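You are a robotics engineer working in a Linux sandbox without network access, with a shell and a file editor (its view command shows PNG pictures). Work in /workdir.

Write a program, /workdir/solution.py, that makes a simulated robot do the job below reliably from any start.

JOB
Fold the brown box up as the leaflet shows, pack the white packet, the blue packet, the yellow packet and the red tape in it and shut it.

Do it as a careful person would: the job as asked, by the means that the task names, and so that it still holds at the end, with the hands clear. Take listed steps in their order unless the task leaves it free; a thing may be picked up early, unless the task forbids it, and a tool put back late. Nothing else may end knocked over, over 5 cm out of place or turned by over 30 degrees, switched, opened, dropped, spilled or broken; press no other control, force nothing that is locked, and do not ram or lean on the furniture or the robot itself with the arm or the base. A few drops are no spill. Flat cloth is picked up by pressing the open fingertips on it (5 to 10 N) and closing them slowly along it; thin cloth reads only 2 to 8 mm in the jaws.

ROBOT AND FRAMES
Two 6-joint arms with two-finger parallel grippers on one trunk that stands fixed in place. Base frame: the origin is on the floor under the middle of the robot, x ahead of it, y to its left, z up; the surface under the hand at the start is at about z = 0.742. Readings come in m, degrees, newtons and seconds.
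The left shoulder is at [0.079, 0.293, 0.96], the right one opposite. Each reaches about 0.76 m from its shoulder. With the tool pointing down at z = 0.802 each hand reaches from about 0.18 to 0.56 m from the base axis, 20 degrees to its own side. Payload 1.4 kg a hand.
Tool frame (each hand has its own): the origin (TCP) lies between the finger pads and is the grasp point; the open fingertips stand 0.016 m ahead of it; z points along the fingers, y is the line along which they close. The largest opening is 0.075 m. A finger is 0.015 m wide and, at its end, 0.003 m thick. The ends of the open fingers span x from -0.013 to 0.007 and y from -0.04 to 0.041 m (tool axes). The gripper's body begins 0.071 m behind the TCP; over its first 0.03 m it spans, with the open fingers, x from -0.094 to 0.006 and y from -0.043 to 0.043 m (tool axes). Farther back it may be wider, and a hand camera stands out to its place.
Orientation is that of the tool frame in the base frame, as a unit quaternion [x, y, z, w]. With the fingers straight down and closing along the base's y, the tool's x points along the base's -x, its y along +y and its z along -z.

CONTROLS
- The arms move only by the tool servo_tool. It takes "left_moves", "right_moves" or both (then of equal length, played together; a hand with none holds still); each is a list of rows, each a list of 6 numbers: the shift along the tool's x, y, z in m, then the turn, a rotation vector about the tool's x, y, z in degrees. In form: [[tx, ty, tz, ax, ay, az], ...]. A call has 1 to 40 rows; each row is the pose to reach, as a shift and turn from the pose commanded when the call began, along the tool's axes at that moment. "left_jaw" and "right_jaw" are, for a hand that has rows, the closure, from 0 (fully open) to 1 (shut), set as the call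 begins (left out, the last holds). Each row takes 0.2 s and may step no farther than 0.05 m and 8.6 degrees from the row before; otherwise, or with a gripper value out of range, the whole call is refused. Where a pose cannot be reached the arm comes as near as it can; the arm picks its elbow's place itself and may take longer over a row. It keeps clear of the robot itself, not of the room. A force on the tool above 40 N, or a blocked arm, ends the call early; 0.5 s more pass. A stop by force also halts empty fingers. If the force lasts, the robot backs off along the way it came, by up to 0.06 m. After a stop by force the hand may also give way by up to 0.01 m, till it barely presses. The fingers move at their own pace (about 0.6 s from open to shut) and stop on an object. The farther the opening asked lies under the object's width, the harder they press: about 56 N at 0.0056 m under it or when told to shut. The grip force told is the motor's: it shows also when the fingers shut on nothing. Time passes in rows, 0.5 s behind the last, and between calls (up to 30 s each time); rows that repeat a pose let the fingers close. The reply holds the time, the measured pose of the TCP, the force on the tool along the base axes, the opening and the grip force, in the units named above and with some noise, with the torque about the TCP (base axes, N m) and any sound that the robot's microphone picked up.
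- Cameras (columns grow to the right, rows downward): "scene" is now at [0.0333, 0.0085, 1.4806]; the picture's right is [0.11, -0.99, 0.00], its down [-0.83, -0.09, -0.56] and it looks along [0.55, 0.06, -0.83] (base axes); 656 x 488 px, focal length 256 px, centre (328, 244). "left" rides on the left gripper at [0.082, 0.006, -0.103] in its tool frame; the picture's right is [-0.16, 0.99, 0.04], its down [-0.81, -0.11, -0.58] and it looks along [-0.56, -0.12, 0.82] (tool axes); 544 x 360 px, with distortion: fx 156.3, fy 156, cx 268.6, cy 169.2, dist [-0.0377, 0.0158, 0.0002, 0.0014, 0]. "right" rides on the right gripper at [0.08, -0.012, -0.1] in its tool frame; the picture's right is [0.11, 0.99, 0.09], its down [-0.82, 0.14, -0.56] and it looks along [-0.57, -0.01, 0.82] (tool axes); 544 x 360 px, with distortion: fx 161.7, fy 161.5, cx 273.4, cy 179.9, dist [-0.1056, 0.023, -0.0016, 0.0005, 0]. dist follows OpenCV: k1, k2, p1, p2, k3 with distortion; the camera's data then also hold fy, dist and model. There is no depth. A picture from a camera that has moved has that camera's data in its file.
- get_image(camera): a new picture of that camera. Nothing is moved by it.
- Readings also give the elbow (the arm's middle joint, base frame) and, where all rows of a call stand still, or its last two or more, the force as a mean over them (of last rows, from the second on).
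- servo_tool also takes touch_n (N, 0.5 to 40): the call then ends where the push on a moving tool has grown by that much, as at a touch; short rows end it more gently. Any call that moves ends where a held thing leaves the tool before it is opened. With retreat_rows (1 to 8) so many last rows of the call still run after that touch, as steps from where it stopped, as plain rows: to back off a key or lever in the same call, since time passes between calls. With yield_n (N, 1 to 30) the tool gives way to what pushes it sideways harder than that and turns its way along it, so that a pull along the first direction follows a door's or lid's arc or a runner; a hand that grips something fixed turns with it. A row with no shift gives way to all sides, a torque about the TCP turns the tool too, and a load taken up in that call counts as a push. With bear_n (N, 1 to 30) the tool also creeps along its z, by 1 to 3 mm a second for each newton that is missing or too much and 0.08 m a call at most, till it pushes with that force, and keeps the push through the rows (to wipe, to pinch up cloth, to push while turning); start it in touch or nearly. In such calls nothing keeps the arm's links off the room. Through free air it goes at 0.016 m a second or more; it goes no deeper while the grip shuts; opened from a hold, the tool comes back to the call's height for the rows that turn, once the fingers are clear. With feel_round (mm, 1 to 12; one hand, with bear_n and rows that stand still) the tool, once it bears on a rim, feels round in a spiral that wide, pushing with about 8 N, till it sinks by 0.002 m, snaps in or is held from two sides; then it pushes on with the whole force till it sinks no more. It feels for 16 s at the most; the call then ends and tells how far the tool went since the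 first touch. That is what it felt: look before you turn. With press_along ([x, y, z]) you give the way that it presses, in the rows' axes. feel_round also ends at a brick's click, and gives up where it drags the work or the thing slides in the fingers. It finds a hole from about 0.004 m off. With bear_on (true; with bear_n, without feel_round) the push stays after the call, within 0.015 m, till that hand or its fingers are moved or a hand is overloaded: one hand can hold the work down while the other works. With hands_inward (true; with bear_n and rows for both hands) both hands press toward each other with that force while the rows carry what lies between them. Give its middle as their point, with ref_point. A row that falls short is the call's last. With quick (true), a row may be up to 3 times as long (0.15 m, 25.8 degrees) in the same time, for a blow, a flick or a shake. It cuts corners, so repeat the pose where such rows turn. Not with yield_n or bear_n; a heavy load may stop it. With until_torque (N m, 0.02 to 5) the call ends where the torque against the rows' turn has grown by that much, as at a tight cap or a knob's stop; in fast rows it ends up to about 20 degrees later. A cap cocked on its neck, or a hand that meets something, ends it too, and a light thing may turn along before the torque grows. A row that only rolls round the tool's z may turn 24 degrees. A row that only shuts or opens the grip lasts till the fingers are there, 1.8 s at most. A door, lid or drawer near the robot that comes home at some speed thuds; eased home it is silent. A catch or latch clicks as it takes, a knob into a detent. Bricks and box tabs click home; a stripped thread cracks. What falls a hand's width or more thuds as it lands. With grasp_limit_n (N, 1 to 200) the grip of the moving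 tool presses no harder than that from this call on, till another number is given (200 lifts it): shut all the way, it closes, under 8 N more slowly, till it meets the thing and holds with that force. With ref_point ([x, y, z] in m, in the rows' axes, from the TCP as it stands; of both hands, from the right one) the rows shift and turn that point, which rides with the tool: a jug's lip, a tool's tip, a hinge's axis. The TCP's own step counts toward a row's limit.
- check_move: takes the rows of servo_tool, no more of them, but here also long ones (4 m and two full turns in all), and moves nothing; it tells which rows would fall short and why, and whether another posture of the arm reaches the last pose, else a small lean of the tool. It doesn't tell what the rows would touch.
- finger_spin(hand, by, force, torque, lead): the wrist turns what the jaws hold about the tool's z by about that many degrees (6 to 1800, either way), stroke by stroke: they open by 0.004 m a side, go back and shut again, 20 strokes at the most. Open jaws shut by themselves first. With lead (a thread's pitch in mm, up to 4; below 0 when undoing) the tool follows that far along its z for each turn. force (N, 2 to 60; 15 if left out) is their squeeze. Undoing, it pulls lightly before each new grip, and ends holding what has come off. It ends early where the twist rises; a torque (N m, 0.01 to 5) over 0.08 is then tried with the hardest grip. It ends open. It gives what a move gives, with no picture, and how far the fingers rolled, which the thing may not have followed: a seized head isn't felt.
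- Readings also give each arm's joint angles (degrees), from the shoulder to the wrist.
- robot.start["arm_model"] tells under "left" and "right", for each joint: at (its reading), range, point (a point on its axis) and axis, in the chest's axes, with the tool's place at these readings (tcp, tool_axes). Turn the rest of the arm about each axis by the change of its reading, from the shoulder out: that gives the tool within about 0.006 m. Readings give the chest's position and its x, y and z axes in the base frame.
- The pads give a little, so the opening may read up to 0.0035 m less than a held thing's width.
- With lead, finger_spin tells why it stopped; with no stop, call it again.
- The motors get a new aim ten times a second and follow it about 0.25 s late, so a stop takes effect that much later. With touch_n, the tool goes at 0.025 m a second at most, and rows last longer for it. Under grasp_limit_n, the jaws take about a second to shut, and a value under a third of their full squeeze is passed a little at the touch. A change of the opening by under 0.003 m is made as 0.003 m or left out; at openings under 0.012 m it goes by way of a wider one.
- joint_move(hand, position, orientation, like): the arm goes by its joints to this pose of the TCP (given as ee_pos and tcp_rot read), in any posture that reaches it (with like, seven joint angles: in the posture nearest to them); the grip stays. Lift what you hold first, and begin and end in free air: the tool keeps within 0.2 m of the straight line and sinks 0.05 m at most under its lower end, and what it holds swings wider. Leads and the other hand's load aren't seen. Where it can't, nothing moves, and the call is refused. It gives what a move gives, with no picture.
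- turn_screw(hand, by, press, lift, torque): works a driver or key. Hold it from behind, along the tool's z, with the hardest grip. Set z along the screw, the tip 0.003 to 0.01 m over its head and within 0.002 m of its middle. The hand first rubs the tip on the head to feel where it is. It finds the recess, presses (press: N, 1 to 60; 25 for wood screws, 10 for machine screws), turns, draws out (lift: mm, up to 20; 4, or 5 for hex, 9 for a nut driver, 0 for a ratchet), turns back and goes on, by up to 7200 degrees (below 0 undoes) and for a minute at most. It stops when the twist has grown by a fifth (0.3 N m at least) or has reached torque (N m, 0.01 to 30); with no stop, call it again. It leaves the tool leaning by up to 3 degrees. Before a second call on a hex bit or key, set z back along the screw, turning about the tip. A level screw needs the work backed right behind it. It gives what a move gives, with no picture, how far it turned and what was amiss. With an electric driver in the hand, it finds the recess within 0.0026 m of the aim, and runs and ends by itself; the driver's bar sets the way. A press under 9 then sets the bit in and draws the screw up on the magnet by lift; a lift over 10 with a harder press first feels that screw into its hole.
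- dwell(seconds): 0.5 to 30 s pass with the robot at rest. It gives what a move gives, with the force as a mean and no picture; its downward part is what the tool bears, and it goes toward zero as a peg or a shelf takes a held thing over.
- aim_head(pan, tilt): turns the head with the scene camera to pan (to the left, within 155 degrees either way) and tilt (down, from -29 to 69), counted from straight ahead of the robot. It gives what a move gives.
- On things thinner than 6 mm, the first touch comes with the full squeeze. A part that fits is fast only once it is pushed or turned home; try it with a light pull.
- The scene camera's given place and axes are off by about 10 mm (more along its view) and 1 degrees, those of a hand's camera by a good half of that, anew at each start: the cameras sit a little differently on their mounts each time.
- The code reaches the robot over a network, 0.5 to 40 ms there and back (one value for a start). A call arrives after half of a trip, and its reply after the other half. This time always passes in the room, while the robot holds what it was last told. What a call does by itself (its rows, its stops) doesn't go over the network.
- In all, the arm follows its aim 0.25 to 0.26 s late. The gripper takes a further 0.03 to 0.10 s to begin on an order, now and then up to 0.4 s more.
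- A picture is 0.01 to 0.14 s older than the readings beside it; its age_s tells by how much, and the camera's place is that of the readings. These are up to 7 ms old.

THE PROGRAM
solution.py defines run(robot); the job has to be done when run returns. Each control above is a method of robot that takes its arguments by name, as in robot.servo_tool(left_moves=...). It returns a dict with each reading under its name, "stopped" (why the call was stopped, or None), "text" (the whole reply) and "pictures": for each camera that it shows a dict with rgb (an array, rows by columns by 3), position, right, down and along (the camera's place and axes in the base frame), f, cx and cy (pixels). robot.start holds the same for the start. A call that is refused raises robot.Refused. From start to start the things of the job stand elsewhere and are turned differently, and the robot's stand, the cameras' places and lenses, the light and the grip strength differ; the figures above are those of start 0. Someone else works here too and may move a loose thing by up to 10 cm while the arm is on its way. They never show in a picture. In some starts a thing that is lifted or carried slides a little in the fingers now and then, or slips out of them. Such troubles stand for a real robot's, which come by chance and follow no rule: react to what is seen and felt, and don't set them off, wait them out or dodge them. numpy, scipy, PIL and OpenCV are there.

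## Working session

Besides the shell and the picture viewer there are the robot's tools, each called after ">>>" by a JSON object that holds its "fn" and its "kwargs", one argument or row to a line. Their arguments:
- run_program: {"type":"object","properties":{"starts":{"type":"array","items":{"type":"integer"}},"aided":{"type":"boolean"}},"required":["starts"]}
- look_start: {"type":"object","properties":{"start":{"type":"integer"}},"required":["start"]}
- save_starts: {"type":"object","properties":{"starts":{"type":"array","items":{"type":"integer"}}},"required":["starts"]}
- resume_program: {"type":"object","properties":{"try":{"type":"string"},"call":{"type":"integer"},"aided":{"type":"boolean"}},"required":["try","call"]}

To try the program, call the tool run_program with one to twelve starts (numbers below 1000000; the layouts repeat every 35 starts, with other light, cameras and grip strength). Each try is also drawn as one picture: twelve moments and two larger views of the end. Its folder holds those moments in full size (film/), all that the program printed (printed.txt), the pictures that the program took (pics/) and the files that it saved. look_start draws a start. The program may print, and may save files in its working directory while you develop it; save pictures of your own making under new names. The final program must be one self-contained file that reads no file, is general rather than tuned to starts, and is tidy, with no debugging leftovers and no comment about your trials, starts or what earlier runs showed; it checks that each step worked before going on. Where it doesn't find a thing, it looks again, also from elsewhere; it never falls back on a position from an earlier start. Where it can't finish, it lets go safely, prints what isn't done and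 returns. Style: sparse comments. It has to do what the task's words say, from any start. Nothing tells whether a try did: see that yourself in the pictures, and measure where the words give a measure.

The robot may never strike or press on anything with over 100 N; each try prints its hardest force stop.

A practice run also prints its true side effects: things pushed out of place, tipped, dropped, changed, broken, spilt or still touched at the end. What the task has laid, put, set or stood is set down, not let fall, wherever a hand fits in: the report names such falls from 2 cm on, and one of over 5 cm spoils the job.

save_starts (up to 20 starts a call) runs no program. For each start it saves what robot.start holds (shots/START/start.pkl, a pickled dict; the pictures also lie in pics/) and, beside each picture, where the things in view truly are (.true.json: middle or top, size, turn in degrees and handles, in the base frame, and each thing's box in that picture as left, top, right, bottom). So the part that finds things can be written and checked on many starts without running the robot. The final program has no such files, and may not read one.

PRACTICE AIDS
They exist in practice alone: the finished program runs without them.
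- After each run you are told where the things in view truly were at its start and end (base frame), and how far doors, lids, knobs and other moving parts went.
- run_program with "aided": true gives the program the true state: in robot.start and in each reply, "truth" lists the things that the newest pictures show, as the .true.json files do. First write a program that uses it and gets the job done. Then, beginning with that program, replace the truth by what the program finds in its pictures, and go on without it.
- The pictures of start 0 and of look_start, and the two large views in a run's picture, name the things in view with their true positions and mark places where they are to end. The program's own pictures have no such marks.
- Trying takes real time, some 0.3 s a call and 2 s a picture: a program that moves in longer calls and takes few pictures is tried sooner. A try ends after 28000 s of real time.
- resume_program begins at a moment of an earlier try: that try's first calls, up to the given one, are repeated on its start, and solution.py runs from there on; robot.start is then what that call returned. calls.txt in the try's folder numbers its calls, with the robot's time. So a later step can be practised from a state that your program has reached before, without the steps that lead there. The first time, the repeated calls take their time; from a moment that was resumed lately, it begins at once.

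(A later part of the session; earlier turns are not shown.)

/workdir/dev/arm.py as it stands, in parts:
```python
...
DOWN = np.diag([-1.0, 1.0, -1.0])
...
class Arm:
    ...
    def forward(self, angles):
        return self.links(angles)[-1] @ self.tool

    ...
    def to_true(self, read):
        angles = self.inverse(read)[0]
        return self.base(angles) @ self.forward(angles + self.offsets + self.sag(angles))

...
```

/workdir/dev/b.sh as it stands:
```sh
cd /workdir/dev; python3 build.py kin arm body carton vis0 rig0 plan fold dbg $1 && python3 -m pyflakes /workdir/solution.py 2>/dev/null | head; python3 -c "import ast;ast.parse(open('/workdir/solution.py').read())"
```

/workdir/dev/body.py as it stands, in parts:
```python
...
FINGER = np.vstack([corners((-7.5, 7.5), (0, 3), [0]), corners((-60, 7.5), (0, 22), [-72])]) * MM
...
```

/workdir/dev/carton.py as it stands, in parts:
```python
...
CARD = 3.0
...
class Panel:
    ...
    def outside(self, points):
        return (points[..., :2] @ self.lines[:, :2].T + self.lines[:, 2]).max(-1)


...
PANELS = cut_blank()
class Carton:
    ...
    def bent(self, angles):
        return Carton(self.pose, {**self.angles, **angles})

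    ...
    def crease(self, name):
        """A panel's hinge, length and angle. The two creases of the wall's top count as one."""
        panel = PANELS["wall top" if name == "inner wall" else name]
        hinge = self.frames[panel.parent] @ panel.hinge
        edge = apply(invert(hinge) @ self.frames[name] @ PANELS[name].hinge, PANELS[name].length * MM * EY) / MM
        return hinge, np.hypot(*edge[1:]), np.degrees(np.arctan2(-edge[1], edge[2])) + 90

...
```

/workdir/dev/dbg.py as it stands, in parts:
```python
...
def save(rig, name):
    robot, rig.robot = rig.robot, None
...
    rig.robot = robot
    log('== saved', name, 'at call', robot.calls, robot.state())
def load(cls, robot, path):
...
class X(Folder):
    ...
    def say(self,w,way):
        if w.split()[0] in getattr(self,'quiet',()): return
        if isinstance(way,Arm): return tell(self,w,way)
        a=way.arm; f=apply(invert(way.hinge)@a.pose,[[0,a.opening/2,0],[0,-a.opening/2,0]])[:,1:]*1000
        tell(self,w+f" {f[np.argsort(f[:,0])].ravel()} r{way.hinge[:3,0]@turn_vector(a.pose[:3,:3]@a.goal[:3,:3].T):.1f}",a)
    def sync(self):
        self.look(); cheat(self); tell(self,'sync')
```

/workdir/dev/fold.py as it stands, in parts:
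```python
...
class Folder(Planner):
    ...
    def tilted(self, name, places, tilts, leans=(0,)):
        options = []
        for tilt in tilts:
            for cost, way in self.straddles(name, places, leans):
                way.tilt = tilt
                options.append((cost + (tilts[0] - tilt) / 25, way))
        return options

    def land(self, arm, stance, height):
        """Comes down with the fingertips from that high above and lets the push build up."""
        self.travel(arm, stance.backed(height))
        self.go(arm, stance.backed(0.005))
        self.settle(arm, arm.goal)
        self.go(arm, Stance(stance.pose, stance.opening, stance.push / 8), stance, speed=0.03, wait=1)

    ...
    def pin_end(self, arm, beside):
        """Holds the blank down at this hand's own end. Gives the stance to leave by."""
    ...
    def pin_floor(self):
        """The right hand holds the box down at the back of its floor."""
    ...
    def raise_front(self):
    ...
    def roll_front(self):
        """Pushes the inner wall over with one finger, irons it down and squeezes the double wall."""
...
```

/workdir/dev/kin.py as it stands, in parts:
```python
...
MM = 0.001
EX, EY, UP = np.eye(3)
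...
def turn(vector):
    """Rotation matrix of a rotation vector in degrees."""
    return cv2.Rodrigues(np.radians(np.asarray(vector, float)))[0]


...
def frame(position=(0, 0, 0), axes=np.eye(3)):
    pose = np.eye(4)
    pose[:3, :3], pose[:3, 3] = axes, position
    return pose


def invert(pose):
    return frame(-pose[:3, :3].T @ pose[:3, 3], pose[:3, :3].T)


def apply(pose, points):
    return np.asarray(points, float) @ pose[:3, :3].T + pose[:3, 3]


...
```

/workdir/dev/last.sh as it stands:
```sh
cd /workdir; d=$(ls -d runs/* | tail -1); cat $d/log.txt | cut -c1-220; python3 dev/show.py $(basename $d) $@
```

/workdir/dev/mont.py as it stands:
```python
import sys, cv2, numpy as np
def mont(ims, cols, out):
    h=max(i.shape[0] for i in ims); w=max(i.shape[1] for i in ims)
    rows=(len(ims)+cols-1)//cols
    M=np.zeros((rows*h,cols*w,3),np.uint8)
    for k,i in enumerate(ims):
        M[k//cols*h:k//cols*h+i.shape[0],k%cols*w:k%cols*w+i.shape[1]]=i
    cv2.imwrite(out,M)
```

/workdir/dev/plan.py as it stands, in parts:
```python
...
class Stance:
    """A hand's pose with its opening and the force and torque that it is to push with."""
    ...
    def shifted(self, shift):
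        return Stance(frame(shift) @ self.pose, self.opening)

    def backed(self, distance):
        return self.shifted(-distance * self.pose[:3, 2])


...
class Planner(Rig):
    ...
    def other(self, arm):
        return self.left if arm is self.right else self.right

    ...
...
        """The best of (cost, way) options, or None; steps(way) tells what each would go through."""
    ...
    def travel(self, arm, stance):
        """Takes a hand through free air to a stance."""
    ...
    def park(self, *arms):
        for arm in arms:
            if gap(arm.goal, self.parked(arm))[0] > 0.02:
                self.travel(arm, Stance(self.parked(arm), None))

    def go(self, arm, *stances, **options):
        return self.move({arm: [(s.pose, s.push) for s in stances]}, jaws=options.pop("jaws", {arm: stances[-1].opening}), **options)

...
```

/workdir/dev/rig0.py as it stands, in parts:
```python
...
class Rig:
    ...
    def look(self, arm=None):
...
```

```bash
cd /workdir && cat dev/plan.py dev/fold.py dev/dbg.py dev/x3.py dev/build.py dev/show.py
```

```text
from rig0 import *

# ---------------------------------------------------------------- planning


class Stance:
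    """A hand's pose with its opening and the force and torque that it is to push with."""

    def __init__(self, pose, opening=0.0, push=np.zeros(6)):
        self.pose, self.opening, self.push = pose, opening, push

    def shifted(self, shift):
        return Stance(frame(shift) @ self.pose, self.opening)

    def backed(self, distance):
        return self.shifted(-distance * self.pose[:3, 2])


class Straddle:
    """Stances with the jaws across a crease. Places are (out, up) in mm from the crease."""

    def __init__(self, arm, hinge, along, flip, lean):
        self.arm, self.along, self.flip, self.lean = arm, along, flip, lean
        self.hinge = hinge @ frame(along * MM * EX)

    def at(self, inner, tilt, opening, press=0.0, share=0.0, moment=0.0):
        """The inner fingertip at a place; the press acts that share of the way to the outer one."""
        axes = turn(tilt * EX)
        across = axes[:, 1] * opening * MM
        middle = np.r_[0, inner] * MM + across / 2 + axes[:, 2] * 7.5 * MM * abs(sind(self.lean))
        pose = self.hinge @ frame(middle, axes @ turn(self.lean * EY) @ turn(self.flip * UP) @ DOWN)
        torque = np.cross(self.hinge[:3, :3] @ across * (share - 0.5), -press * UP) + moment * self.hinge[:3, 0]
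        return Stance(pose, opening * MM, np.r_[-press * UP, torque])

    def on(self, box, name):
        """The same way of holding, taken from a panel as it stands."""
        return Straddle(self.arm, box.frames[name] @ PANELS[name].hinge, self.along, self.flip, self.lean)

    def around(self, angle, radius, opening=0.0, press=0.0, moment=0.0):
        """The fingers to both sides of the panel at an angle."""
        inner = turn(angle * EX) @ [0, radius, opening / 2]
        return self.at(inner[1:], angle - 90, opening, press, 0.5, moment)


class Planner(Rig):
    def shape(self, arm, stance=None):
        stance = stance or Stance(arm.goal, arm.opening)
        angles = arm.solve(stance.pose)[0]
        return Shape(arm, angles, stance.opening, arm.base(angles))

    def other(self, arm):
        return self.left if arm is self.right else self.right

    def room(self, arm, angles, opening, cloud, touched, others):
        """How free a posture is: under 0 it is barred, from 1 on it is roomy."""
        shape = Shape(arm, angles, opening, arm.base(angles))
        rooms = {"plate": shape.from_block(PLATE) - 0.025, "leaflet": shape.distance(self.leaflet) - 0.012,
                 "table": min(shape.corners[8:, 2].min(), (shape.balls[:, 2] - shape.RADII).min()) - self.table - 0.006,
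                 "arm": min(map(shape.from_arm, others)) - 0.025, "things": 2 * (shape.distance(cloud) - 0.003),
                 "touched": 2 * (shape.distance(touched, fingers=False) - 0.003)}
        self.why = min(rooms, key=rooms.get)
        return min(rooms.values()) / 0.015

    def ease(self, arm, steps, touched, others, floor=0.0):
        """The least room over steps, each a stance with the box as it then is."""
        least, postures = 1.0, []
        for stance, _ in steps:
            angles, margin = arm.solve(stance.pose)
            if np.any(stance.push):
                margin = min(margin, arm.margin(sum(arm.motors(stance.pose, stance.push))))
            if postures and abs(angles[5] - postures[-1][5]) > 120:
                margin = -99
            least = min(least, (margin - 1) / 8)
            postures.append(angles)
            if least < floor:
                self.why = "reach"
                return least
        for angles, (stance, box) in zip(postures, steps):
            cloud = np.vstack([self.clutter(touched), box.cloud(set(PANELS) - set(touched))])
            least = min(least, self.room(arm, angles, stance.opening, cloud, box.cloud(set(PANELS) & set(touched)), others))
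            if least < floor:
                break
        return least

    def choose(self, options, steps, touched=(), arm=None, beside=None):
        """The best of (cost, way) options, or None; steps(way) tells what each would go through."""
        best, lowest, whys = None, np.inf, []
        others = {other: [self.shape(other, stance) for stance in beside or [Stance(self.parked(other))]] for other in self.arms}
        for cost, way in sorted((option for option in options if arm in (None, option[1].arm)), key=lambda option: option[0]):
            if cost - 1 >= lowest:
                break
            floor = max(0.0, cost - lowest)
            ease = self.ease(way.arm, steps(way), touched, others[self.other(way.arm)], floor)
            whys.append(self.why)
            if ease >= floor:
                best, lowest = way, cost - ease
        log('  choose', {w: whys.count(w) for w in set(whys)}, '%.2f' % lowest, best and (best.arm.name, [(k, round(v)) for k, v in vars(best).items() if np.isscalar(v)]))
        return best

    def travel(self, arm, stance):
        """Takes a hand through free air to a stance."""
        start, end = arm.solve(arm.goal)[0], arm.solve(stance.pose)[0]
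        cloud, other = np.vstack([self.clutter(), self.box.cloud()]), self.shape(self.other(arm))
        opening = max(arm.opening, stance.opening or 0)

        def room(angles):
            tips = apply(arm.base(angles) @ arm.forward(angles), [[0, -opening / 2, 0], [0, opening / 2, 0]])
            return min(self.room(arm, angles, opening, cloud, cloud[:0], [other]), (tips[:, 2].min() - self.table) / 0.015)

        def raised(pose, height):
            place = np.r_[pose[:2, 3], max(pose[2, 3], self.table + height)]
            return np.clip(arm.solve(frame(place, pose[:3, :3]))[0], *(arm.range + [10, -10]).T)

        def drawn_in(angles, posture):
            return np.r_[angles[0], posture, angles[5]]

        routes = [[]] + [[raised(arm.goal, h), raised(stance.pose, h)] for h in (0.1, 0.15, 0.22)]
        routes += [[route[0], drawn_in(start, posture), drawn_in(end, posture), route[1]]
                   for posture in ([15, 95, 65, 90], [-10, 105, 50, 90], [-20, 85, 50, 90]) for route in routes[1:3]]
        ends, best = (room(start), room(end)), (-np.inf, None)
        for route in routes:
            stops = [start, *route, end]
            path = np.vstack([np.linspace(a, b, int(np.max(np.abs(b - a) / [2, 2, 2, 5, 5, 8])) + 2) for a, b in zip(stops, stops[1:])])
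            away = [np.max(np.abs(path - angles) / [4, 4, 4, 10, 10, 20], 1) for angles in (start, end)]
            wanted = np.minimum(1.5, np.minimum(ends[0] + away[0] / 2, ends[1] + away[1] / 2) - 0.3)
            lack = min(room(angles) - want for angles, want in zip(path, wanted))
            best = max(best, (lack, route), key=lambda found: found[0])
            if lack >= 0:
                break
        if best[0] < 0: log('  travel lacks', best[0], len(best[1]))
        if best[0] < -1.6:
            raise Failed(f"the {arm.name} arm has no free way")
        self.swing(arm, stance.pose, best[1], stance.opening)
        if np.abs(arm.inverse(arm.read)[0] - arm.motors(stance.pose)[0]).max() > 0.8:
            log('  resync', arm.inverse(arm.read)[0] - arm.motors(stance.pose)[0])
            self.jump(arm, stance.pose)

    def park(self, *arms):
        for arm in arms:
            if gap(arm.goal, self.parked(arm))[0] > 0.02:
                self.travel(arm, Stance(self.parked(arm), None))

    def go(self, arm, *stances, **options):
        return self.move({arm: [(s.pose, s.push) for s in stances]}, jaws=options.pop("jaws", {arm: stances[-1].opening}), **options)

    def insist(self, arm, stances, most, **options):
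        """Goes through stances against a load, pushing with as much as it takes up to a limit."""
        for stance in stances:
            push = arm.push + 0.9 * arm.lack()
            self.go(arm, Stance(stance.pose, stance.opening, push * min(1, most / np.linalg.norm(push * [1, 1, 1, 8, 8, 8]))), **options)
            self.say('insist %s' % arm.push, arm)
from plan import *

# ---------------------------------------------------------------- folding


def family(name):
    """A panel with those that hang on it."""
    return {name}.union(*(family(child) for child, panel in PANELS.items() if panel.parent == name))


class Folder(Planner):
    def straddles(self, name, places, leans=(0,)):
        return [(abs(lean) / 60 + abs(along) / 400, Straddle(arm, self.box.crease(name)[0], along, flip, lean))
                for arm in self.arms for along in places for flip in (0, 180) for lean in leans]

    def tilted(self, name, places, tilts, leans=(0,)):
        options = []
        for tilt in tilts:
            for cost, way in self.straddles(name, places, leans):
                way.tilt = tilt
                options.append((cost + (tilts[0] - tilt) / 25, way))
        return options

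    def land(self, arm, stance, height):
        """Comes down with the fingertips from that high above and lets the push build up."""
        self.travel(arm, stance.backed(height))
        self.go(arm, stance.backed(0.005))
        self.settle(arm, arm.goal)
        self.go(arm, Stance(stance.pose, stance.opening, stance.push / 8), stance, speed=0.03, wait=1)

    def stroke(self, name, places, held):
        """Bends a panel on, to the held angle at most: one fingertip pins the card behind the crease, the other takes the panel along."""
        hinge, length, angle = self.box.crease(name)
        pin = (-min(length + 7, 67 - length * cosd(angle)), CARD / 2)
        held = min(held, 50 - 2.5 * pin[0])
        depth = CARD / 2 - np.dot([sind(held), -cosd(held)], pin)
        low, press, squeeze = (-2, 25, 12) if angle < 4 else (0, 19, 8)

        def end(way):
            if held < 90 + way.tilt:
                return way.tilt, length * cosd(held - way.tilt) - pin[0] * cosd(way.tilt)
            width = max(depth / sind(180 - held + way.tilt), -pin[0] - 24)
            return np.degrees(np.arcsin(depth / width)) + held - 180, width

        def steps(way):
            return [(way.at(pin, low, 75).backed(0.06), self.box), (way.at(pin, low, 75, press), self.box)] + \
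                [(way.at(pin, way.tilt, width, press), self.box.bent({name: bend}))
                 for width, bend in ((60, angle + way.tilt), (end(way)[1], held))[:1 + (angle > 20)]]

        tilts = (22, 16) if angle < 4 else (45, 38, 31, 24) if angle < 50 else (30, 25, 20)
        way = self.choose(self.tilted(name, places, tilts, (0,) if angle < 4 else (0, -12, 12, -24, 24)), steps,
                          {name, PANELS[name].parent, "front wall", "floor"})
        arm, (last, narrowest) = way.arm, end(way)
        self.park(self.other(arm))
        self.land(arm, way.at(pin, low, 75, press, 0.04 if angle < 4 else 0), 0.025 + length * sind(angle) * MM); self.say('press', way)
        tilts = list(np.linspace(low, way.tilt, int(way.tilt / 11) + 2))
        for tilt in tilts + tilts[-1:] * 6:
            width = arm.opening / MM
            self.go(arm, way.at(pin, tilt, max(width - 6, narrowest), press, -0.02 * (tilt > low), 0.003 * tilt), speed=0.03,
                    jaws={arm: max(width - 11, narrowest) * MM}, grasp_limit_n=squeeze, wait=1); self.say('tilt', way)
            if tilt == way.tilt and not narrowest + 1.5 < arm.opening / MM < width - 1.5:
                break
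        width = arm.opening / MM
        tilt = last if width < narrowest + 3 else tilt
        self.go(arm, way.at(pin, tilt, width, press, 0.3 * (tilt < way.tilt), 0.1), jaws=None)
        self.robot.dwell(seconds=7); self.look(arm); self.say('held', way)
        for share, force in ((0.15, 12), (0.5, 6), (1, 2)):
            self.go(arm, way.at(pin, tilt * (1 - share), width + share * (75 - width), force), grasp_limit_n=200)
        self.go(arm, way.at(pin, 0, 75).backed(0.075)); self.say('off', way)

    def pin_end(self, arm, beside):
        """Holds the blank down at this hand's own end. Gives the stance to leave by."""
        name, places = ("lid", (110, 50)) if arm is self.right else ("front wall", (30,))

        def steps(way):
            stance = way.at((way.out, CARD / 2), way.tilt, 0, 8)
            return [(stance.backed(0.07), self.box), (stance, self.box)]

        options = []
        for out in places:
            for cost, way in self.tilted(name, (0, -35, 35), (0, -20, -35), (0, -20, 20, -35, 35)):
                way.out = out
                options.append((cost / 3, way))
        way = self.choose(options, steps, {name}, arm, beside)
        (above, _), (stance, _) = steps(way)
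        self.land(arm, stance, 0.07)
        return above

    def fold_ear(self, name, held):
        """Pinches an ear from above and rolls it round its crease."""
        hinge, _, angle = self.box.crease(name)
        upward = np.sign(hinge[2, 0])

        def steps(way):
            return [(way.around(angle, 32, 30).backed(0.045), self.box)] + \
                [(way.around(bend, 32), self.box.bent({name: bend})) for bend in np.linspace(angle, way.held, 6)]

        options = []
        for arm, flip, lean, share in product(self.arms, (0, 180), (90, 75, 105, 60, 120, 45, 135), (1, 0.85, 0.7)):
            way = Straddle(arm, hinge, 3 * upward, flip, lean * upward)
            way.held = angle + share * (held - angle)
            options.append((abs(lean - 90) / 50 + 6 * (1 - share), way))
        way = self.choose(options, steps, {name}, self.left if "front" in name else self.right)
        arm, rest = way.arm, 0.6 * way.held
        self.park(arm)
        above = self.pin_end(self.other(arm), [stance for stance, _ in steps(way)])
        self.travel(arm, way.around(angle, 32, 30).backed(0.045))
        self.go(arm, way.around(angle, 32, 30))
        self.settle(arm, arm.goal)
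        self.go(arm, way.around(angle, 32), wait=2); self.say('pinch', way)
        self.go(arm, *[way.around(bend, 32) for bend in np.linspace(angle, way.held, 24)[1:]])
        self.robot.dwell(seconds=7); self.look(arm); self.say('held', way)
        self.go(arm, *[way.around(bend, 32) for bend in np.linspace(way.held, rest, 10)[1:]]); self.say('back', way)
        self.go(arm, way.around(rest, 33, 25), wait=2)
        self.go(arm, way.around(rest, 33, 25).backed(0.045)); self.say('off', way)
        self.go(self.other(arm), above)
        self.park(self.other(arm))

    def pin_floor(self):
        """The right hand holds the box down at the back of its floor."""
        def steps(way):
            stance = way.at((-48, CARD / 2 + 1), way.tilt, 0, 14)
            return [(stance.backed(0.09), self.box), (stance, self.box)]

        way = self.choose(self.tilted("back wall", (0, -20, 20), (-25, -35)), steps, {"floor"}, self.right)
        self.land(self.right, steps(way)[1][0], 0.09)
        return steps(way)[0][0]

    def raise_front(self):
        angle = max(self.box.crease("inner wall")[2], 45)

        def steps(way):
            boxes = [self.box.bent({"front wall": wall, "wall top": fold * wall / 180, "inner wall": fold * (1 - wall / 180)})
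                     for wall, fold in np.linspace([0, angle], [90, way.tilt], 9)]
            grip = way.on(boxes[0], "inner wall").around(0, 30, 30)
            return [(grip.backed(0.035), self.box), (grip, self.box)] + [(way.on(box, "inner wall").around(0, 30), box) for box in boxes]

        way = self.choose(self.tilted("inner wall", (0, -30, 30), (30, 15, 0), (0, -15, 15, -30, 30)), steps, family("front wall"), self.left)
        arm, path = way.arm, [stance for stance, _ in steps(way)]
        self.travel(arm, path[0])
        self.go(arm, path[1])
        self.settle(arm, arm.goal)
        self.go(arm, path[2], wait=2); self.say('pinch', way)
        self.insist(arm, path[3:] + path[-1:], 10)
        self.robot.dwell(seconds=7); self.look(arm); self.look(self.right); self.say('held', way)
        rest = way.on(self.box.bent({"front wall": 52, "wall top": 10, "inner wall": 35}), "inner wall")
        self.go(arm, rest.around(0, 30)); self.say('back', way)
        self.go(arm, rest.around(0, 31, 40), wait=2); self.say('open', way)
        self.go(arm, rest.around(0, 70, 40)); self.say('off', way); self.look(self.right)

    def roll_front(self):
        """Pushes the inner wall over with one finger, irons it down and squeezes the double wall."""
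        def path(way):
            points = [((45, 78), 50), ((15, 80), 50), ((-5, 81), 50), ((-24, 78), 50), ((-36, 66), 50), ((-42, 52), 52), ((-36, 34), 42),
                      ((-26, 24), 30), ((-16, 20), 19), ((-8.1, 18), 9.6)]
            return [way.at(point, way.tilt if point[1] > 60 else 0, opening) for point, opening in points]

        def steps(way):
            return [(stance, self.box.bent({"front wall": 90, "wall top": 90, "inner wall": 0})) for stance in path(way)]

        way = self.choose(self.tilted("front wall", (0,), (0,), (0, -15, 15, -30, 30, -40, 40)), steps, family("front wall"), self.left)
        arm, stances = way.arm, path(way)
        self.travel(arm, way.at((55, 78), 0, 50))
        for stance in stances:
            self.insist(arm, [stance], 12, speed=0.04, grasp_limit_n=25); self.look(self.right)
        self.go(arm, stance, jaws={arm: 0}, wait=10); self.say('squeeze', way); self.look(self.right)
        self.go(arm, way.at((-8.1, 18), 0, 9.6, 10, 0.5), jaws=None, wait=10); self.say('push', way); self.look(self.right)
        self.go(arm, stance, jaws={arm: 0}, grasp_limit_n=200, wait=10); self.say('hard', way); self.look(self.right)
        self.go(arm, Stance(stance.pose, 0.03), wait=3); self.say('open', way)
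        self.go(arm, Stance(stance.pose, 0.03).backed(0.06)); self.say('off', way); self.look(self.right)
from fold import *
import pickle, os, re
np.set_printoptions(precision=1, suppress=True, linewidth=220)
def log(*a):
    with open('log.txt', 'a') as f: print(*a, file=f)
SHORT={'right side':'Rs','left side':'Ls','right front ear':'RFe','left front ear':'LFe','right back ear':'RBe','left back ear':'LBe','front wall':'fw','wall top':'top','inner wall':'in','back wall':'bw','lid':'lid','right lid wing':'Rw','left lid wing':'Lw','lid flap':'flap'}
STRICT=True
class Spy:
    def __init__(self, robot, calls=0):
        self.r, self.calls, self.start, self.Refused, self.truth, self.track = robot, calls, robot.start, robot.Refused, robot.start.get('truth'), []
    def __getattr__(self, name):
        def call(**k):
            self.calls += 1
            reply = getattr(self.r, name)(**k)
            self.truth = reply.get('truth')
            extra = [l for l in reply['text'].split('\n') if not re.match(r'(left|right)(_| joints)|time_s|chest|head|taken|stops so far|stopped in', l)]
            if extra or reply['stopped']: log('  #', self.calls, name, (reply['stopped'] or '')[:75], extra)
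            if name == 'get_image':
                os.makedirs('my', exist_ok=True); cv2.imwrite(f'my/{self.calls:03d}_{k["camera"]}.png', reply['pictures'][k['camera']]['rgb'][:, :, ::-1])
            return reply
        return call
    def moved(self, rig, rows, reply):
        for a, p in rows.items():
            self.track.append((self.calls, a.name, np.array([a.inverse(x)[0] for x in p]), a.inverse(a.read)[0], a.force))
        pickle.dump(self.track, open('track.pkl', 'wb'))
        if STRICT and 'out of reach' in reply['text']: raise SystemExit
    def state(self):
        out = []
        for t in self.truth or []:
            if t['name'] == 'brown box': out.insert(0, "box%.0f,%.0f,%.0f/%.0f/%.0f"%(*np.array(t['centre'])*1000,t['yaw'],t['tilt']))
            elif t['name'][10:] in SHORT and 'now' in t: out.append(f"{SHORT[t['name'][10:]]}={t['now']:.0f}")
        return ' '.join(out[:1] + sorted(o for o in out[1:]))
def save(rig, name):
    robot, rig.robot = rig.robot, None
    pickle.dump((robot.calls, {**{k: v for k, v in rig.__dict__.items() if k not in ('arms', 'left', 'right','say')},'box':(rig.box.pose,rig.box.angles)}, [a.__dict__ for a in rig.arms]), open(name + '.pkl', 'wb'))
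    rig.robot = robot
    log('== saved', name, 'at call', robot.calls, robot.state())
def load(cls, robot, path):
    calls, d, arms = pickle.load(open('/workdir/runs/' + path + '.pkl', 'rb'))
    rig = cls.__new__(cls); rig.__dict__.update(d); rig.robot = Spy(robot, calls); rig.arms = []
    for a in arms:
        arm = Arm.__new__(Arm); arm.__dict__.update(a); rig.arms.append(arm)
        arm.push = np.r_[arm.push, 0, 0, 0][:6]; arm.range[2,0]=STRAIGHTEST
    rig.left, rig.right = rig.arms
    if not isinstance(rig.box,tuple): rig.table=rig.box[2,3]-.0015; rig.box=(rig.box,{})
    rig.box=Carton(*rig.box)
    return rig
LAST=set()
def tell(rig, what, *arms):
    global LAST
    B = invert(rig.box.pose); f=lambda v:','.join(f'{x:.0f}' for x in v); g=lambda v:','.join(f'{x:.1f}' for x in v)
    now=[w for w in rig.robot.state().replace('=-0','=0').split()]
    new=[w for w in now if w not in LAST and not (w.endswith('=0') and not any(l.startswith(w[:-1]) for l in LAST))]
    LAST={l for l in LAST if '=' in l and not any(l.split('=')[0]==w.split('=')[0] for w in now)}|set(now)
    log(f'{rig.robot.calls} {what}:', *[f"{a.name[0]} {g(apply(B, a.pose[:3,3])*1000)} e{f(B[:3,:3]@(a.pose-a.goal)[:3,3]*1000)} F{f(B[:3,:3]@a.force)}"+(f" o{a.opening*1000:.1f}" if a.opening>.0005 else '') for a in arms], '|', *new)

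def cheat(rig):
    angles=dict(rig.box.angles); pose=rig.box.pose; off=np.array([.0006,-.0031,0])
    for t in rig.robot.truth:
        n=t['name'][10:].replace('lid ','')
        if n in angles and 'now' in t: angles[n]=t['now']
        if t['name']=='brown box': pose=frame(np.array([*t['centre'][:2],pose[2,3]])+off,turn(UP*(t['yaw']+.2)))
    rig.box=Carton(pose,angles)
def scene21(rig):
    rig.leaflet=np.array([[.57+.51*z+.02*(y+.13),y,rig.table+z] for y in np.arange(-.34,.09,.015) for z in np.arange(0,.27,.015)])
    rig.things={n:apply(frame([*c,rig.table],turn(UP*yaw)),corners(np.linspace(-.5,.5,7)*s[0],np.linspace(-.5,.5,6)*s[1],[.01,.021])) for n,c,s,yaw in
      (('white',(.472,.169),(.058,.046),78),('blue',(.594,.132),(.058,.042),65),('yellow',(.4,.219),(.055,.036),-19),('tape',(.324,.177),(.05,.05),0))}
class X(Folder):
    def clutter(self, but=()): return np.vstack([v for k,v in self.things.items() if k not in but])
    def say(self,w,way):
        if w.split()[0] in getattr(self,'quiet',()): return
        if isinstance(way,Arm): return tell(self,w,way)
        a=way.arm; f=apply(invert(way.hinge)@a.pose,[[0,a.opening/2,0],[0,-a.opening/2,0]])[:,1:]*1000
        tell(self,w+f" {f[np.argsort(f[:,0])].ravel()} r{way.hinge[:3,0]@turn_vector(a.pose[:3,:3]@a.goal[:3,:3].T):.1f}",a)
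    def sync(self):
        self.look(); cheat(self); tell(self,'sync')
from dbg import *
def run(robot):
    rig = load(X, robot, '030_start21/a'); rig.sync()
    rig.quiet=('tilt','press','pinch','back','off')
    for k in range(6):
        if rig.box.crease('inner wall')[2]>36: break
        rig.stroke('inner wall',(0,-15,15),90); rig.sync()
    save(rig,'a')
    rig.quiet+=('held',)
    for n in ('left back ear','right back ear','left front ear','right front ear'):
        for k in range(2):
            if rig.box.angles[n]<78: rig.fold_ear(n,146); rig.sync()
    rig.quiet=()
    save(rig,'b'); rig.park(rig.left)
    up=rig.pin_floor()
    rig.raise_front(); rig.sync(); save(rig,'c')
    rig.roll_front(); rig.go(rig.right,up); rig.sync(); save(rig,'d')
import sys,re
out=[]
for f in sys.argv[1:]:
    t=open(f'/workdir/dev/{f}.py').read()
    t=re.sub(r'(?m)^from \w+ import \*\n','',t)
    out.append(t.strip('\n'))
open('/workdir/solution.py','w').write('\n\n\n'.join(out)+'\n')
import sys,glob,cv2
sys.path.insert(0,'/workdir/dev')
from mont import mont
run=sorted(glob.glob(f'/workdir/runs/{sys.argv[1]}*'))[-1]; F=sorted(glob.glob(run+'/my/*.png'))
if len(sys.argv)>2:
    if ':' in sys.argv[2]: a,b=map(int,sys.argv[2].split(':')); F=[f for f in F if a<=int(f.split('/')[-1][:3])<=b]
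    else: F=[f for f in F if int(f.split('/')[-1][:3]) in map(int,sys.argv[2].split(','))]
if len(sys.argv)>3: F=[f for f in F if sys.argv[3] in f]
ims=[]
for f in F:
    im=cv2.imread(f)
    if 'scene' in f and im.shape[0]==488: im=cv2.resize(im[140:340,170:442],None,fx=2,fy=2,interpolation=cv2.INTER_CUBIC)
    elif im.shape[0]==360: im=im[:280].copy()
    cv2.putText(im,f.split('/')[-1][:-4],(2,14),0,.5,(0,255,255),1); ims.append(im)
ims and mont(ims,min(3,len(ims)),'/workdir/view/a.png')
```

View /workdir/start0/pics/000_scene.png

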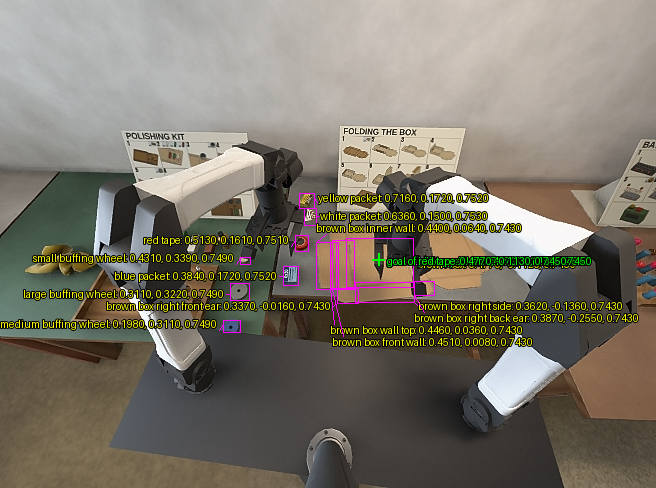

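```bash
cd /workdir && cat runs/038_start21/log.txt | cut -c1-200 | tail -30; ls runs/038_start21
```

```text
253 sync: | box379,-61,750/174/0 Ls=82 Rs=81
  choose {'things': 1, 'reach': 3, 'table': 1} -0.96 ('left', [('along', -15), ('flip', 0), ('lean', 0), ('tilt', 22)])
267 held [-7.5  0.7 51.2 24.7] r0.3: l 17.2,-169.5,12.8 e2,-2,-1 F-1,1,27 o63.4 | in=17 top=15
272 sync: | in=4 top=2
  choose {'things': 1, 'reach': 14, 'table': 2} -0.80 ('right', [('along', 0), ('flip', 0), ('lean', -12), ('tilt', 45)])
286 held [-12.6  -4.3  27.3  34.2] r-1.0: r 10.3,-155.0,15.0 e10,1,-7 F0,-4,17 o55.4 | box379,-64,750/174/0 in=37 top=21
291 sync: | box379,-66,750/174/0 in=18 top=7
  choose {'reach': 16, 'table': 1} -0.80 ('right', [('along', 0), ('flip', 0), ('lean', -12), ('tilt', 45)])
304 held [-16.3  -4.5  21.1  31.6] r-1.1: r 11.2,-150.1,13.5 e11,1,-7 F1,-3,18 o52.0 | box379,-68,750/174/0 in=55 top=26
309 sync: | box379,-69,750/174/0 in=29 top=11
== saved a at call 309 box379,-69,750/174/0 LFe=-0 Ls=82 RFe=-0 Rs=81 fw=-0 in=29 top=11
  choose {'things': 3, 'reach': 7} -0.27 ('right', [('along', -3), ('flip', 180), ('lean', -60), ('held', 146)])
  choose {'arm': 16, 'reach': 33} -0.54 ('left', [('along', 0), ('flip', 0), ('lean', -35), ('tilt', -20), ('out', 30)])
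328 sync: | box374,-63,750/175/0 LBe=85
  choose {'things': 1, 'reach': 4} -0.70 ('right', [('along', 3), ('flip', 180), ('lean', 75), ('held', 146)])
  choose {'things': 1, 'arm': 9, 'reach': 21} -0.73 ('left', [('along', 0), ('flip', 0), ('lean', 0), ('tilt', -20), ('out', 30)])
349 sync: | box373,-63,750/175/0 RBe=86
  choose {'things': 1, 'reach': 20} 0.50 ('left', [('along', 3), ('flip', 0), ('lean', 60), ('held', 124)])
  choose {'reach': 1, 'table': 1} -1.00 ('right', [('along', 0), ('flip', 180), ('lean', 0), ('tilt', 0), ('out', 110)])
  resync [ 0.3  0.6 -1.   0.3 -0.1  0.4]
369 sync: | box372,-63,750/175/0 LFe=73
  choose {'things': 2, 'reach': 24} 0.80 ('left', [('along', 3), ('flip', 0), ('lean', 45), ('held', 135)])
  choose {'reach': 1, 'table': 1} -1.00 ('right', [('along', 0), ('flip', 180), ('lean', 0), ('tilt', 0), ('out', 110)])
388 sync: | LFe=80
  choose {'reach': 42} inf None
a.pkl
calls.txt
film
film.png
log.txt
my
pics
printed.txt
solution.py
track.pkl
```

```bash
cd /workdir && python3 - <<'EOF'
import re
p='dev/plan.py'; t=open(p).read()
t=t.replace('''class Planner(Rig):''','''class Poke:
    """Stances of the shut fingers, leaning out from the shoulder, against the card."""

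    EDGES = np.vstack([np.linspace(FINGER[k], FINGER[k + 4], 25) * [1, sign, 1] for k in (1, 3) for sign in (1, -1)])

    def __init__(self, arm, place, lean, roll, bank=0):
        heading = np.degrees(np.arctan2(*(place - arm.points[0])[1::-1]))
        self.arm, self.lean, self.roll, self.bank = arm, lean, roll, bank
        self.axes = turn(heading * UP) @ turn(-lean * EY) @ turn(bank * EX) @ turn(roll * UP) @ DOWN

    def against(self, box, name, point, side, force=0.0, depth=0.0):
        """At a point (mm, in the hinge's frame) of a panel's inner (1) or outer (-1) face, with the fingers that deep."""
        panel, face = PANELS[name], box.frames[name]
        axes = face[:3, :3].T @ self.axes
        tip = apply(panel.hinge, np.r_[point, 0] * MM) + axes @ [0.36, 0, 1] * depth * MM
        edges = (tip + self.EDGES @ axes.T) / MM
        sunk = np.max(-side * edges[panel.outside(edges) < 0, 2]) + CARD / 2
        return Stance(frame(apply(face, tip + side * sunk * MM * UP), self.axes), 0, np.r_[-side * force * face[:3, 2], 0, 0, 0])


class Planner(Rig):''')
open(p,'w').write(t)
p='dev/fold.py'; t=open(p).read()
a=t.index('    def pin_end('); b=t.index('    def pin_floor(')
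t=t[:a]+'''    def pokes(self, name, point, leans=(15, 0, 30, 42), rolls=(0, -45, 45, -90, 90), banks=(0,)):
        place, options = apply(self.box.frames[name] @ PANELS[name].hinge, np.r_[point, 0] * MM), []
        for arm, lean, roll, bank in product(self.arms, leans, rolls, banks):
            way = Poke(arm, place, lean, roll, bank)
            way.name, way.point = name, point
            options.append((abs(lean - leans[0]) / 60 + abs(roll) / 400 + abs(bank) / 60, way))
        return options

    def pin(self, arm, spots, beside, force=8):
        """Holds the box down at one of the spots. Gives the stance to leave by."""
        def steps(way):
            stance = way.against(self.box, way.name, way.point, 1, force)
            return [(stance.backed(0.08), self.box), (stance, self.box)]

        options = [option for name, point in spots for option in self.pokes(name, point, banks=(0, -20, 20, -35, 35))]
        way = self.choose(options, steps, {name for name, _ in spots}, arm, beside)
        (above, _), (stance, _) = steps(way)
        self.land(arm, stance, 0.08)
        return above

    def fold_ear(self, name, held):
        """Pushes an ear round its crease."""
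        angle = self.box.angles[name]

        def step(way, bend, force=0.0):
            box = self.box.bent({name: bend})
            return way.against(box, name, way.point, -1, force, 12), box

        def steps(way):
            path = [step(way, bend) for bend in np.linspace(angle - 15, held, 6)]
            return [(path[0][0].shifted(0.045 * UP), self.box)] + path

        arm = self.left if "front" in name else self.right
        way = self.choose(self.pokes(name, (12 * np.sign(self.box.crease(name)[0][2, 0]), 38)), steps, {name}, arm)
        spots = [("lid", (x, y)) for x in (0, -35, 35) for y in (110, 50)] if arm is self.left else [("front wall", (x, 25)) for x in (0, -35, 35)]
        self.park(arm)
        above = self.pin(self.other(arm), spots, [stance for stance, _ in steps(way)])
        self.travel(arm, steps(way)[0][0])
        self.go(arm, steps(way)[1][0]); self.say('pinch', arm)
        self.go(arm, *[step(way, bend, bend / 120)[0] for bend in np.linspace(angle - 15, held, 24)[1:]])
        self.robot.dwell(seconds=7); self.look(arm); self.say('held', arm)
        back = [step(way, bend)[0] for bend in np.linspace(held, 0.45 * held, 10)[1:]]
        self.go(arm, *back, back[-1].shifted(0.045 * UP)); self.say('off', arm)
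        self.go(self.other(arm), above)
        self.park(self.other(arm))

'''+t[b:]
open(p,'w').write(t)
p='dev/plan.py'; t=open(p).read()
t=t.replace("if np.isscalar(v)]","if isinstance(v,(int,float))]")
open(p,'w').write(t)
EOF
cat > dev/x3.py <<'EOF'
from dbg import *
def run(robot):
    rig = load(X, robot, '038_start21/a'); rig.sync()
    rig.quiet=('tilt','press','pinch','back','off')
    for n in ('left back ear','right back ear','left front ear','right front ear'):
        for k in range(2):
            if rig.box.angles[n]<78: rig.fold_ear(n,150); rig.sync()
    rig.quiet=()
    save(rig,'b'); rig.park(rig.left)
    up=rig.pin_floor()
    rig.raise_front(); rig.sync(); save(rig,'c')
    rig.roll_front(); rig.go(rig.right,up); rig.sync(); save(rig,'d')
EOF
bash dev/b.sh x3
```

```text
(no output)
```

>>> {"fn": "resume_program", "kwargs": {
  "try": "038_start21",
  "call": 309,
  "aided": true
}}

```text
start 21: the program crashed; ended at 720 s after 97 calls; force stops 0; side effects: none; picture: runs/039_start21/film.png
truly, at the start (base frame, m): brown box middle [0.386, -0.063, 0.75], turned 173.0 degrees; white packet middle [0.472, 0.172, 0.759], turned 78.0 degrees; brown box inside top [0.386, -0.065, 0.751], turned 173.0 degrees; blue packet middle [0.594, 0.135, 0.759], turned 65.0 degrees; yellow packet middle [0.4, 0.222, 0.758], turned -19.0 degrees; red tape middle [0.324, 0.18, 0.758], turned 21.0 degrees; brown box right side middle [0.27, -0.05, 0.75], turned to 0.0 degrees (shut 90.0, open 0.0); brown box right back ear middle [0.256, -0.171, 0.75], turned to 0.0 degrees (shut 90.0, open 0.0); brown box inner wall middle [0.407, 0.115, 0.75], turned to 0.0 degrees (shut 90.0, open 0.0); brown box wall top middle [0.404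, 0.087, 0.75], turned to -0.0 degrees (shut 90.0, open 0.0); brown box right front ear middle [0.284, 0.072, 0.75], turned to -0.0 degrees (shut 90.0, open 0.0); brown box back wall middle [0.373, -0.185, 0.75], turned to -0.0 degrees (shut 90.0, open 0.0); brown box front wall middle [0.4, 0.058, 0.75], turned to -0.0 degrees (shut 90.0, open 0.0); small buffing wheel middle [0.301, 0.381, 0.755], turned -74.0 degrees; knurled nut middle [0.372, 0.382, 0.756], turned 108.0 degrees; large buffing wheel middle [0.226, 0.389, 0.755], turned -97.0 degrees
truly, at the end (base frame, m): brown box middle [0.439, -0.066, 0.75], turned 180.0 degrees; white packet middle [0.472, 0.172, 0.759], turned 78.0 degrees; brown box inside top [0.439, -0.068, 0.751], turned 180.0 degrees; blue packet middle [0.594, 0.135, 0.759], turned 65.0 degrees; yellow packet middle [0.374, 0.273, 0.758], turned -19.0 degrees; red tape middle [0.324, 0.18, 0.758], turned 21.0 degrees; polishing case middle [0.211, 0.621, 0.785], turned -91.0 degrees; large buffing wheel middle [0.226, 0.389, 0.755], turned -97.0 degrees; small buffing wheel middle [0.301, 0.381, 0.755], turned -74.0 degrees; oil bottle middle [0.413, 0.492, 0.786], turned -107.0 degrees; brown polish bar middle [0.396, 0.544, 0.76], turned -87.0 degrees; white polish bar middle [0.39, 0.594, 0.76], turned -89.0 degrees; knurled nut middle [0.372, 0.382, 0.756], turned 108.0 degrees; brown box right lid wing middle [0.33, -0.308, 0.75], turned to 0.0 degrees (shut 90.0, open 0.0); brown box lid flap middle [0.436, -0.418, 0.75], turned to 0.0 degrees (shut 90.0, open 0.0); battery cell middle [0.322, -0.838, 0.787], turned 89.0 degrees
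truly, parts that move: brown box right side turns from 90 (shut) to 0 (open) degrees: 0 at the start, 0 to 106.2 on the way, 82.1 at the end; brown box right back ear turns from 90 (shut) to 0 (open) degrees: 0 at the start, -0.3 to 1.4 on the way, 1.2 at the end; brown box inner wall turns from 90 (shut) to 0 (open) degrees: 0 at the start, 0 to 54.8 on the way, 29.3 at the end; brown box wall top turns from 90 (shut) to 0 (open) degrees: -0 at the start, -0 to 25.6 on the way, 10.7 at the end; brown box right front ear turns from 90 (shut) to 0 (open) degrees: -0 at the start, -0.3 to 1.4 on the way, 1.3 at the end; brown box back wall turns from 90 (shut) to 0 (open) degrees: -0 at the start, -0.2 to -0 on the way, -0 at the end; brown box front wall turns from 90 (shut) to 0 (open) degrees: -0 at the start, -0.1 to 0.1 on the way, 0 at the end; brown box left side turns from 90 (shut) to 0 (open) degrees: 82.2 at the start, 75 to 82.2 on the way, 75 at the end
Traceback (most recent call last):
  File "solution.py", line 1084, in run
    up=rig.pin_floor()
  File "solution.py", line 952, in pin_floor
    self.land(self.right, steps(way)[1][0], 0.09)
                          ~~~~~^^^^^
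  File "solution.py", line 948, in steps
    stance = way.at((-48, CARD / 2 + 1), way.tilt, 0, 14)
             ^^^^^^
AttributeError: 'NoneType' object has no attribute 'at'
```

```bash
cd /workdir && bash dev/last.sh
```

```text
310 sync: | box379,-69,750/174/0 Ls=82 Rs=81 in=29 top=11
  choose {'things': 1} -1.00 ('right', [('lean', 15), ('roll', 0), ('bank', 0)])
  choose {'things': 1} -1.00 ('left', [('lean', 15), ('roll', 0), ('bank', 0)])
322 held: r -73.4,69.5,32.6 e-9,2,3 F2,2,2 | LBe=154 Ls=79
326 sync: | box378,-68,750/174/0 LBe=91 Ls=78
  choose {'plate': 2, 'things': 1} -0.89 ('right', [('lean', 15), ('roll', 45), ('bank', 0)])
  choose {'things': 1} -1.00 ('left', [('lean', 15), ('roll', 0), ('bank', 0)])
338 held: r 82.6,82.5,25.6 e16,14,-5 F1,3,-0 | box384,-66,750/176/0 RBe=1 Rs=99
342 sync: | box394,-67,750/180/0 Rs=82
  choose {'plate': 2, 'things': 1} -0.89 ('right', [('lean', 15), ('roll', 45), ('bank', 0)])
  choose {'things': 1} -1.00 ('left', [('lean', 15), ('roll', 0), ('bank', 0)])
354 held: r 83.2,79.9,24.6 e15,12,-5 F1,0,0 | box399,-63,750/-178/0 Rs=103
358 sync: | box407,-63,750/-174/0 Rs=82
  choose {'things': 2} -0.89 ('left', [('lean', 15), ('roll', -45), ('bank', 0)])
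  choose {'table': 1} -1.00 ('right', [('lean', 15), ('roll', 0), ('bank', 0)])
369 held: l -77.7,-69.9,34.7 e-7,-1,3 F3,-4,-0 | box404,-64,750/-173/0 LFe=156 Ls=75
373 sync: | box403,-63,750/-173/0 LFe=91
  choose {'things': 1} -0.92 ('left', [('lean', 15), ('roll', 0), ('bank', 0)])
  choose {'table': 1} -1.00 ('right', [('lean', 15), ('roll', 0), ('bank', 0)])
385 held: l 81.9,-75.6,27.7 e13,-9,-2 F1,-1,-0 | box414,-66,750/-175/0 RFe=1 Rs=102
389 sync: | box421,-65,750/-177/0 Rs=82
  choose {'things': 1} -1.00 ('left', [('lean', 15), ('roll', 0), ('bank', 0)])
  choose {'table': 1} -1.00 ('right', [('lean', 15), ('roll', 0), ('bank', 0)])
401 held: l 79.4,-72.1,28.2 e12,-5,-1 F2,-3,1 | box433,-67,750/-179/0 Rs=106
405 sync: | box439,-66,750/180/0 Rs=82
== saved b at call 405 box439,-66,750/180/0 LBe=91 LFe=91 Ls=75 RBe=1 RFe=1 Rs=82 bw=-0 fw=0 in=29 top=11
  choose {'reach': 6, 'things': 6} inf None
```

```bash
cd /workdir && python3 dev/show.py 039 322,338,385,369,342,389; python3 - <<'EOF'
import pickle,sys,numpy as np
sys.path.insert(0,'/workdir/dev')
from dbg import *
class R: start={}; Refused=None
rig=load(X,R(),'038_start21/a')
T=pickle.load(open('/workdir/runs/039_start21/track.pkl','rb'))
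B=invert(rig.box.pose)
for c,n,rows,read,F in T:
    if c in (319,320,335,336):
        a=rig.right
        print(c,n)
        for q in rows[::2]: print(apply(B,a.to_true(a.forward(q))[:3,3])*1000,end=' ')
        print('\n read',apply(B,a.to_true(a.forward(read))[:3,3])*1000)
EOF
```

```text
319 right
[-120.8  124.    47.8] [-120.6  124.2   17.9] 
 read [-122.5  123.5   20.9]
320 right
[-121.2  128.9   23.7] [-112.   134.2   24.5] [-100.4  135.8   25.6] [-86.9 133.8  27.2] [-74.6 127.5  28.9] [-65.6 118.   30.5] [-60.3 106.8  31.8] [-58.3  99.1  33. ] [-59.3  89.6  32.5] [-60.9  80.   31.6] [-65.9  70.2  31.7] [-73.7  61.6  31.2] 
 read [-73.4  69.5  32.6]
335 right
[116.5 130.6  50.7] [116.9 130.8  20.8] 
 read [116.  129.6  21.6]
336 right
[112.6 131.3  22.2] [105.6 134.   23.7] [ 97.1 135.2  25.2] [ 87.4 134.4  26.9] [ 77.3 130.7  28.6] [ 67.9 124.   30.2] [ 61.4 113.7  31.3] [ 57.  105.9  31.9] [55.6 96.1 31.9] [57.5 85.5 31.2] [64.3 74.  29.8] [73.6 65.9 27.9] 
 read [83.7 81.6 25.6]
```

View /workdir/view/a.png

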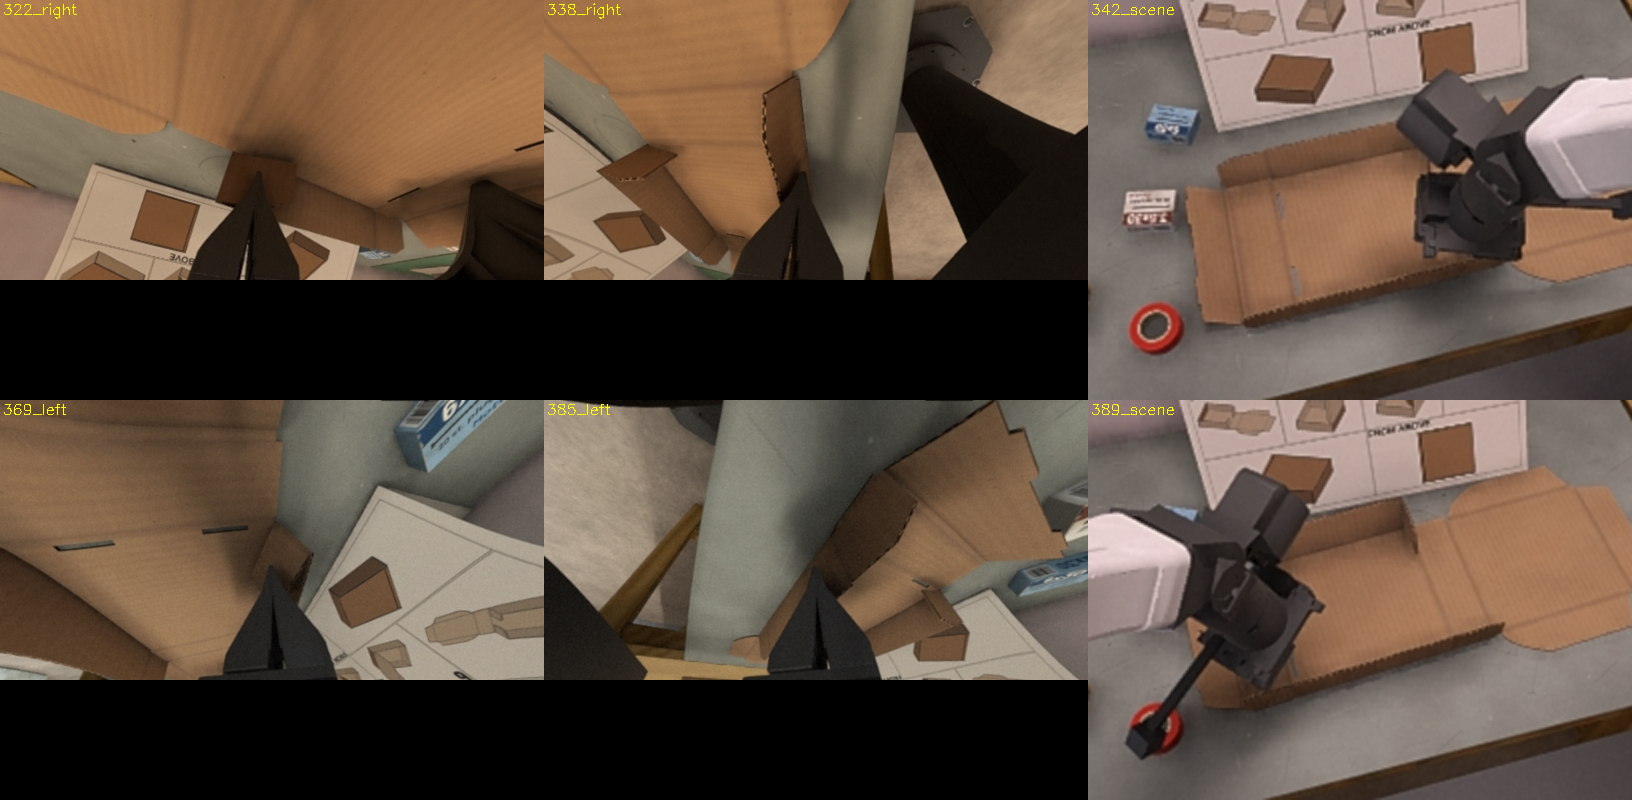

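```bash
cd /workdir && python3 - <<'EOF'
p='dev/plan.py'; t=open(p).read()
t=t.replace('''side, force=0.0, depth=0.0):
        """At a point (mm, in the hinge's frame) of a panel's inner (1) or outer (-1) face, with the fingers that deep."""''','''side, force=0.0):
        """At a point (mm, in the hinge's frame) of a panel's inner (1) or outer (-1) face."""''')
t=t.replace(" + axes @ [0.36, 0, 1] * depth * MM","")
open(p,'w').write(t)
p='dev/fold.py'; t=open(p).read()
t=t.replace("way.point, -1, force, 12)","way.point, -1, force)")
t=t.replace('''        way = self.choose(self.pokes(name, (12 * np.sign(self.box.crease(name)[0][2, 0]), 38)), steps, {name}, arm)
''','''        hinge = self.box.crease(name)[0]
        options = [(cost + max(0, 1 + 2 * way.axes[:, 0] @ hinge[:3, 1]), way) for cost, way in self.pokes(name, (-3 * np.sign(hinge[2, 0]), 46))]
        way = self.choose(options, steps, {name}, arm)
''')
t=t.replace('''        way = self.choose(self.tilted("back wall", (0, -20, 20), (-25, -35)), steps, {"floor"}, self.right)''','''        way = self.choose(self.tilted("back wall", (0, -20, 20), (-25, -35)), steps, {"floor", "back wall"}, self.right)''')
open(p,'w').write(t)
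EOF
sed -i "s/up=rig.pin_floor()/up=rig.pin(rig.right,[('floor',(0,55)),('back wall',(0,20))],[Stance(Straddle(rig.left,rig.box.crease('front wall')[0],0,f,0).at((-42,52),0,52).pose,.05) for f in (0,)],14)/; s/fold_ear(n,150)/fold_ear(n,146)/" dev/x3.py; bash dev/b.sh x3
```

```text
(no output)
```

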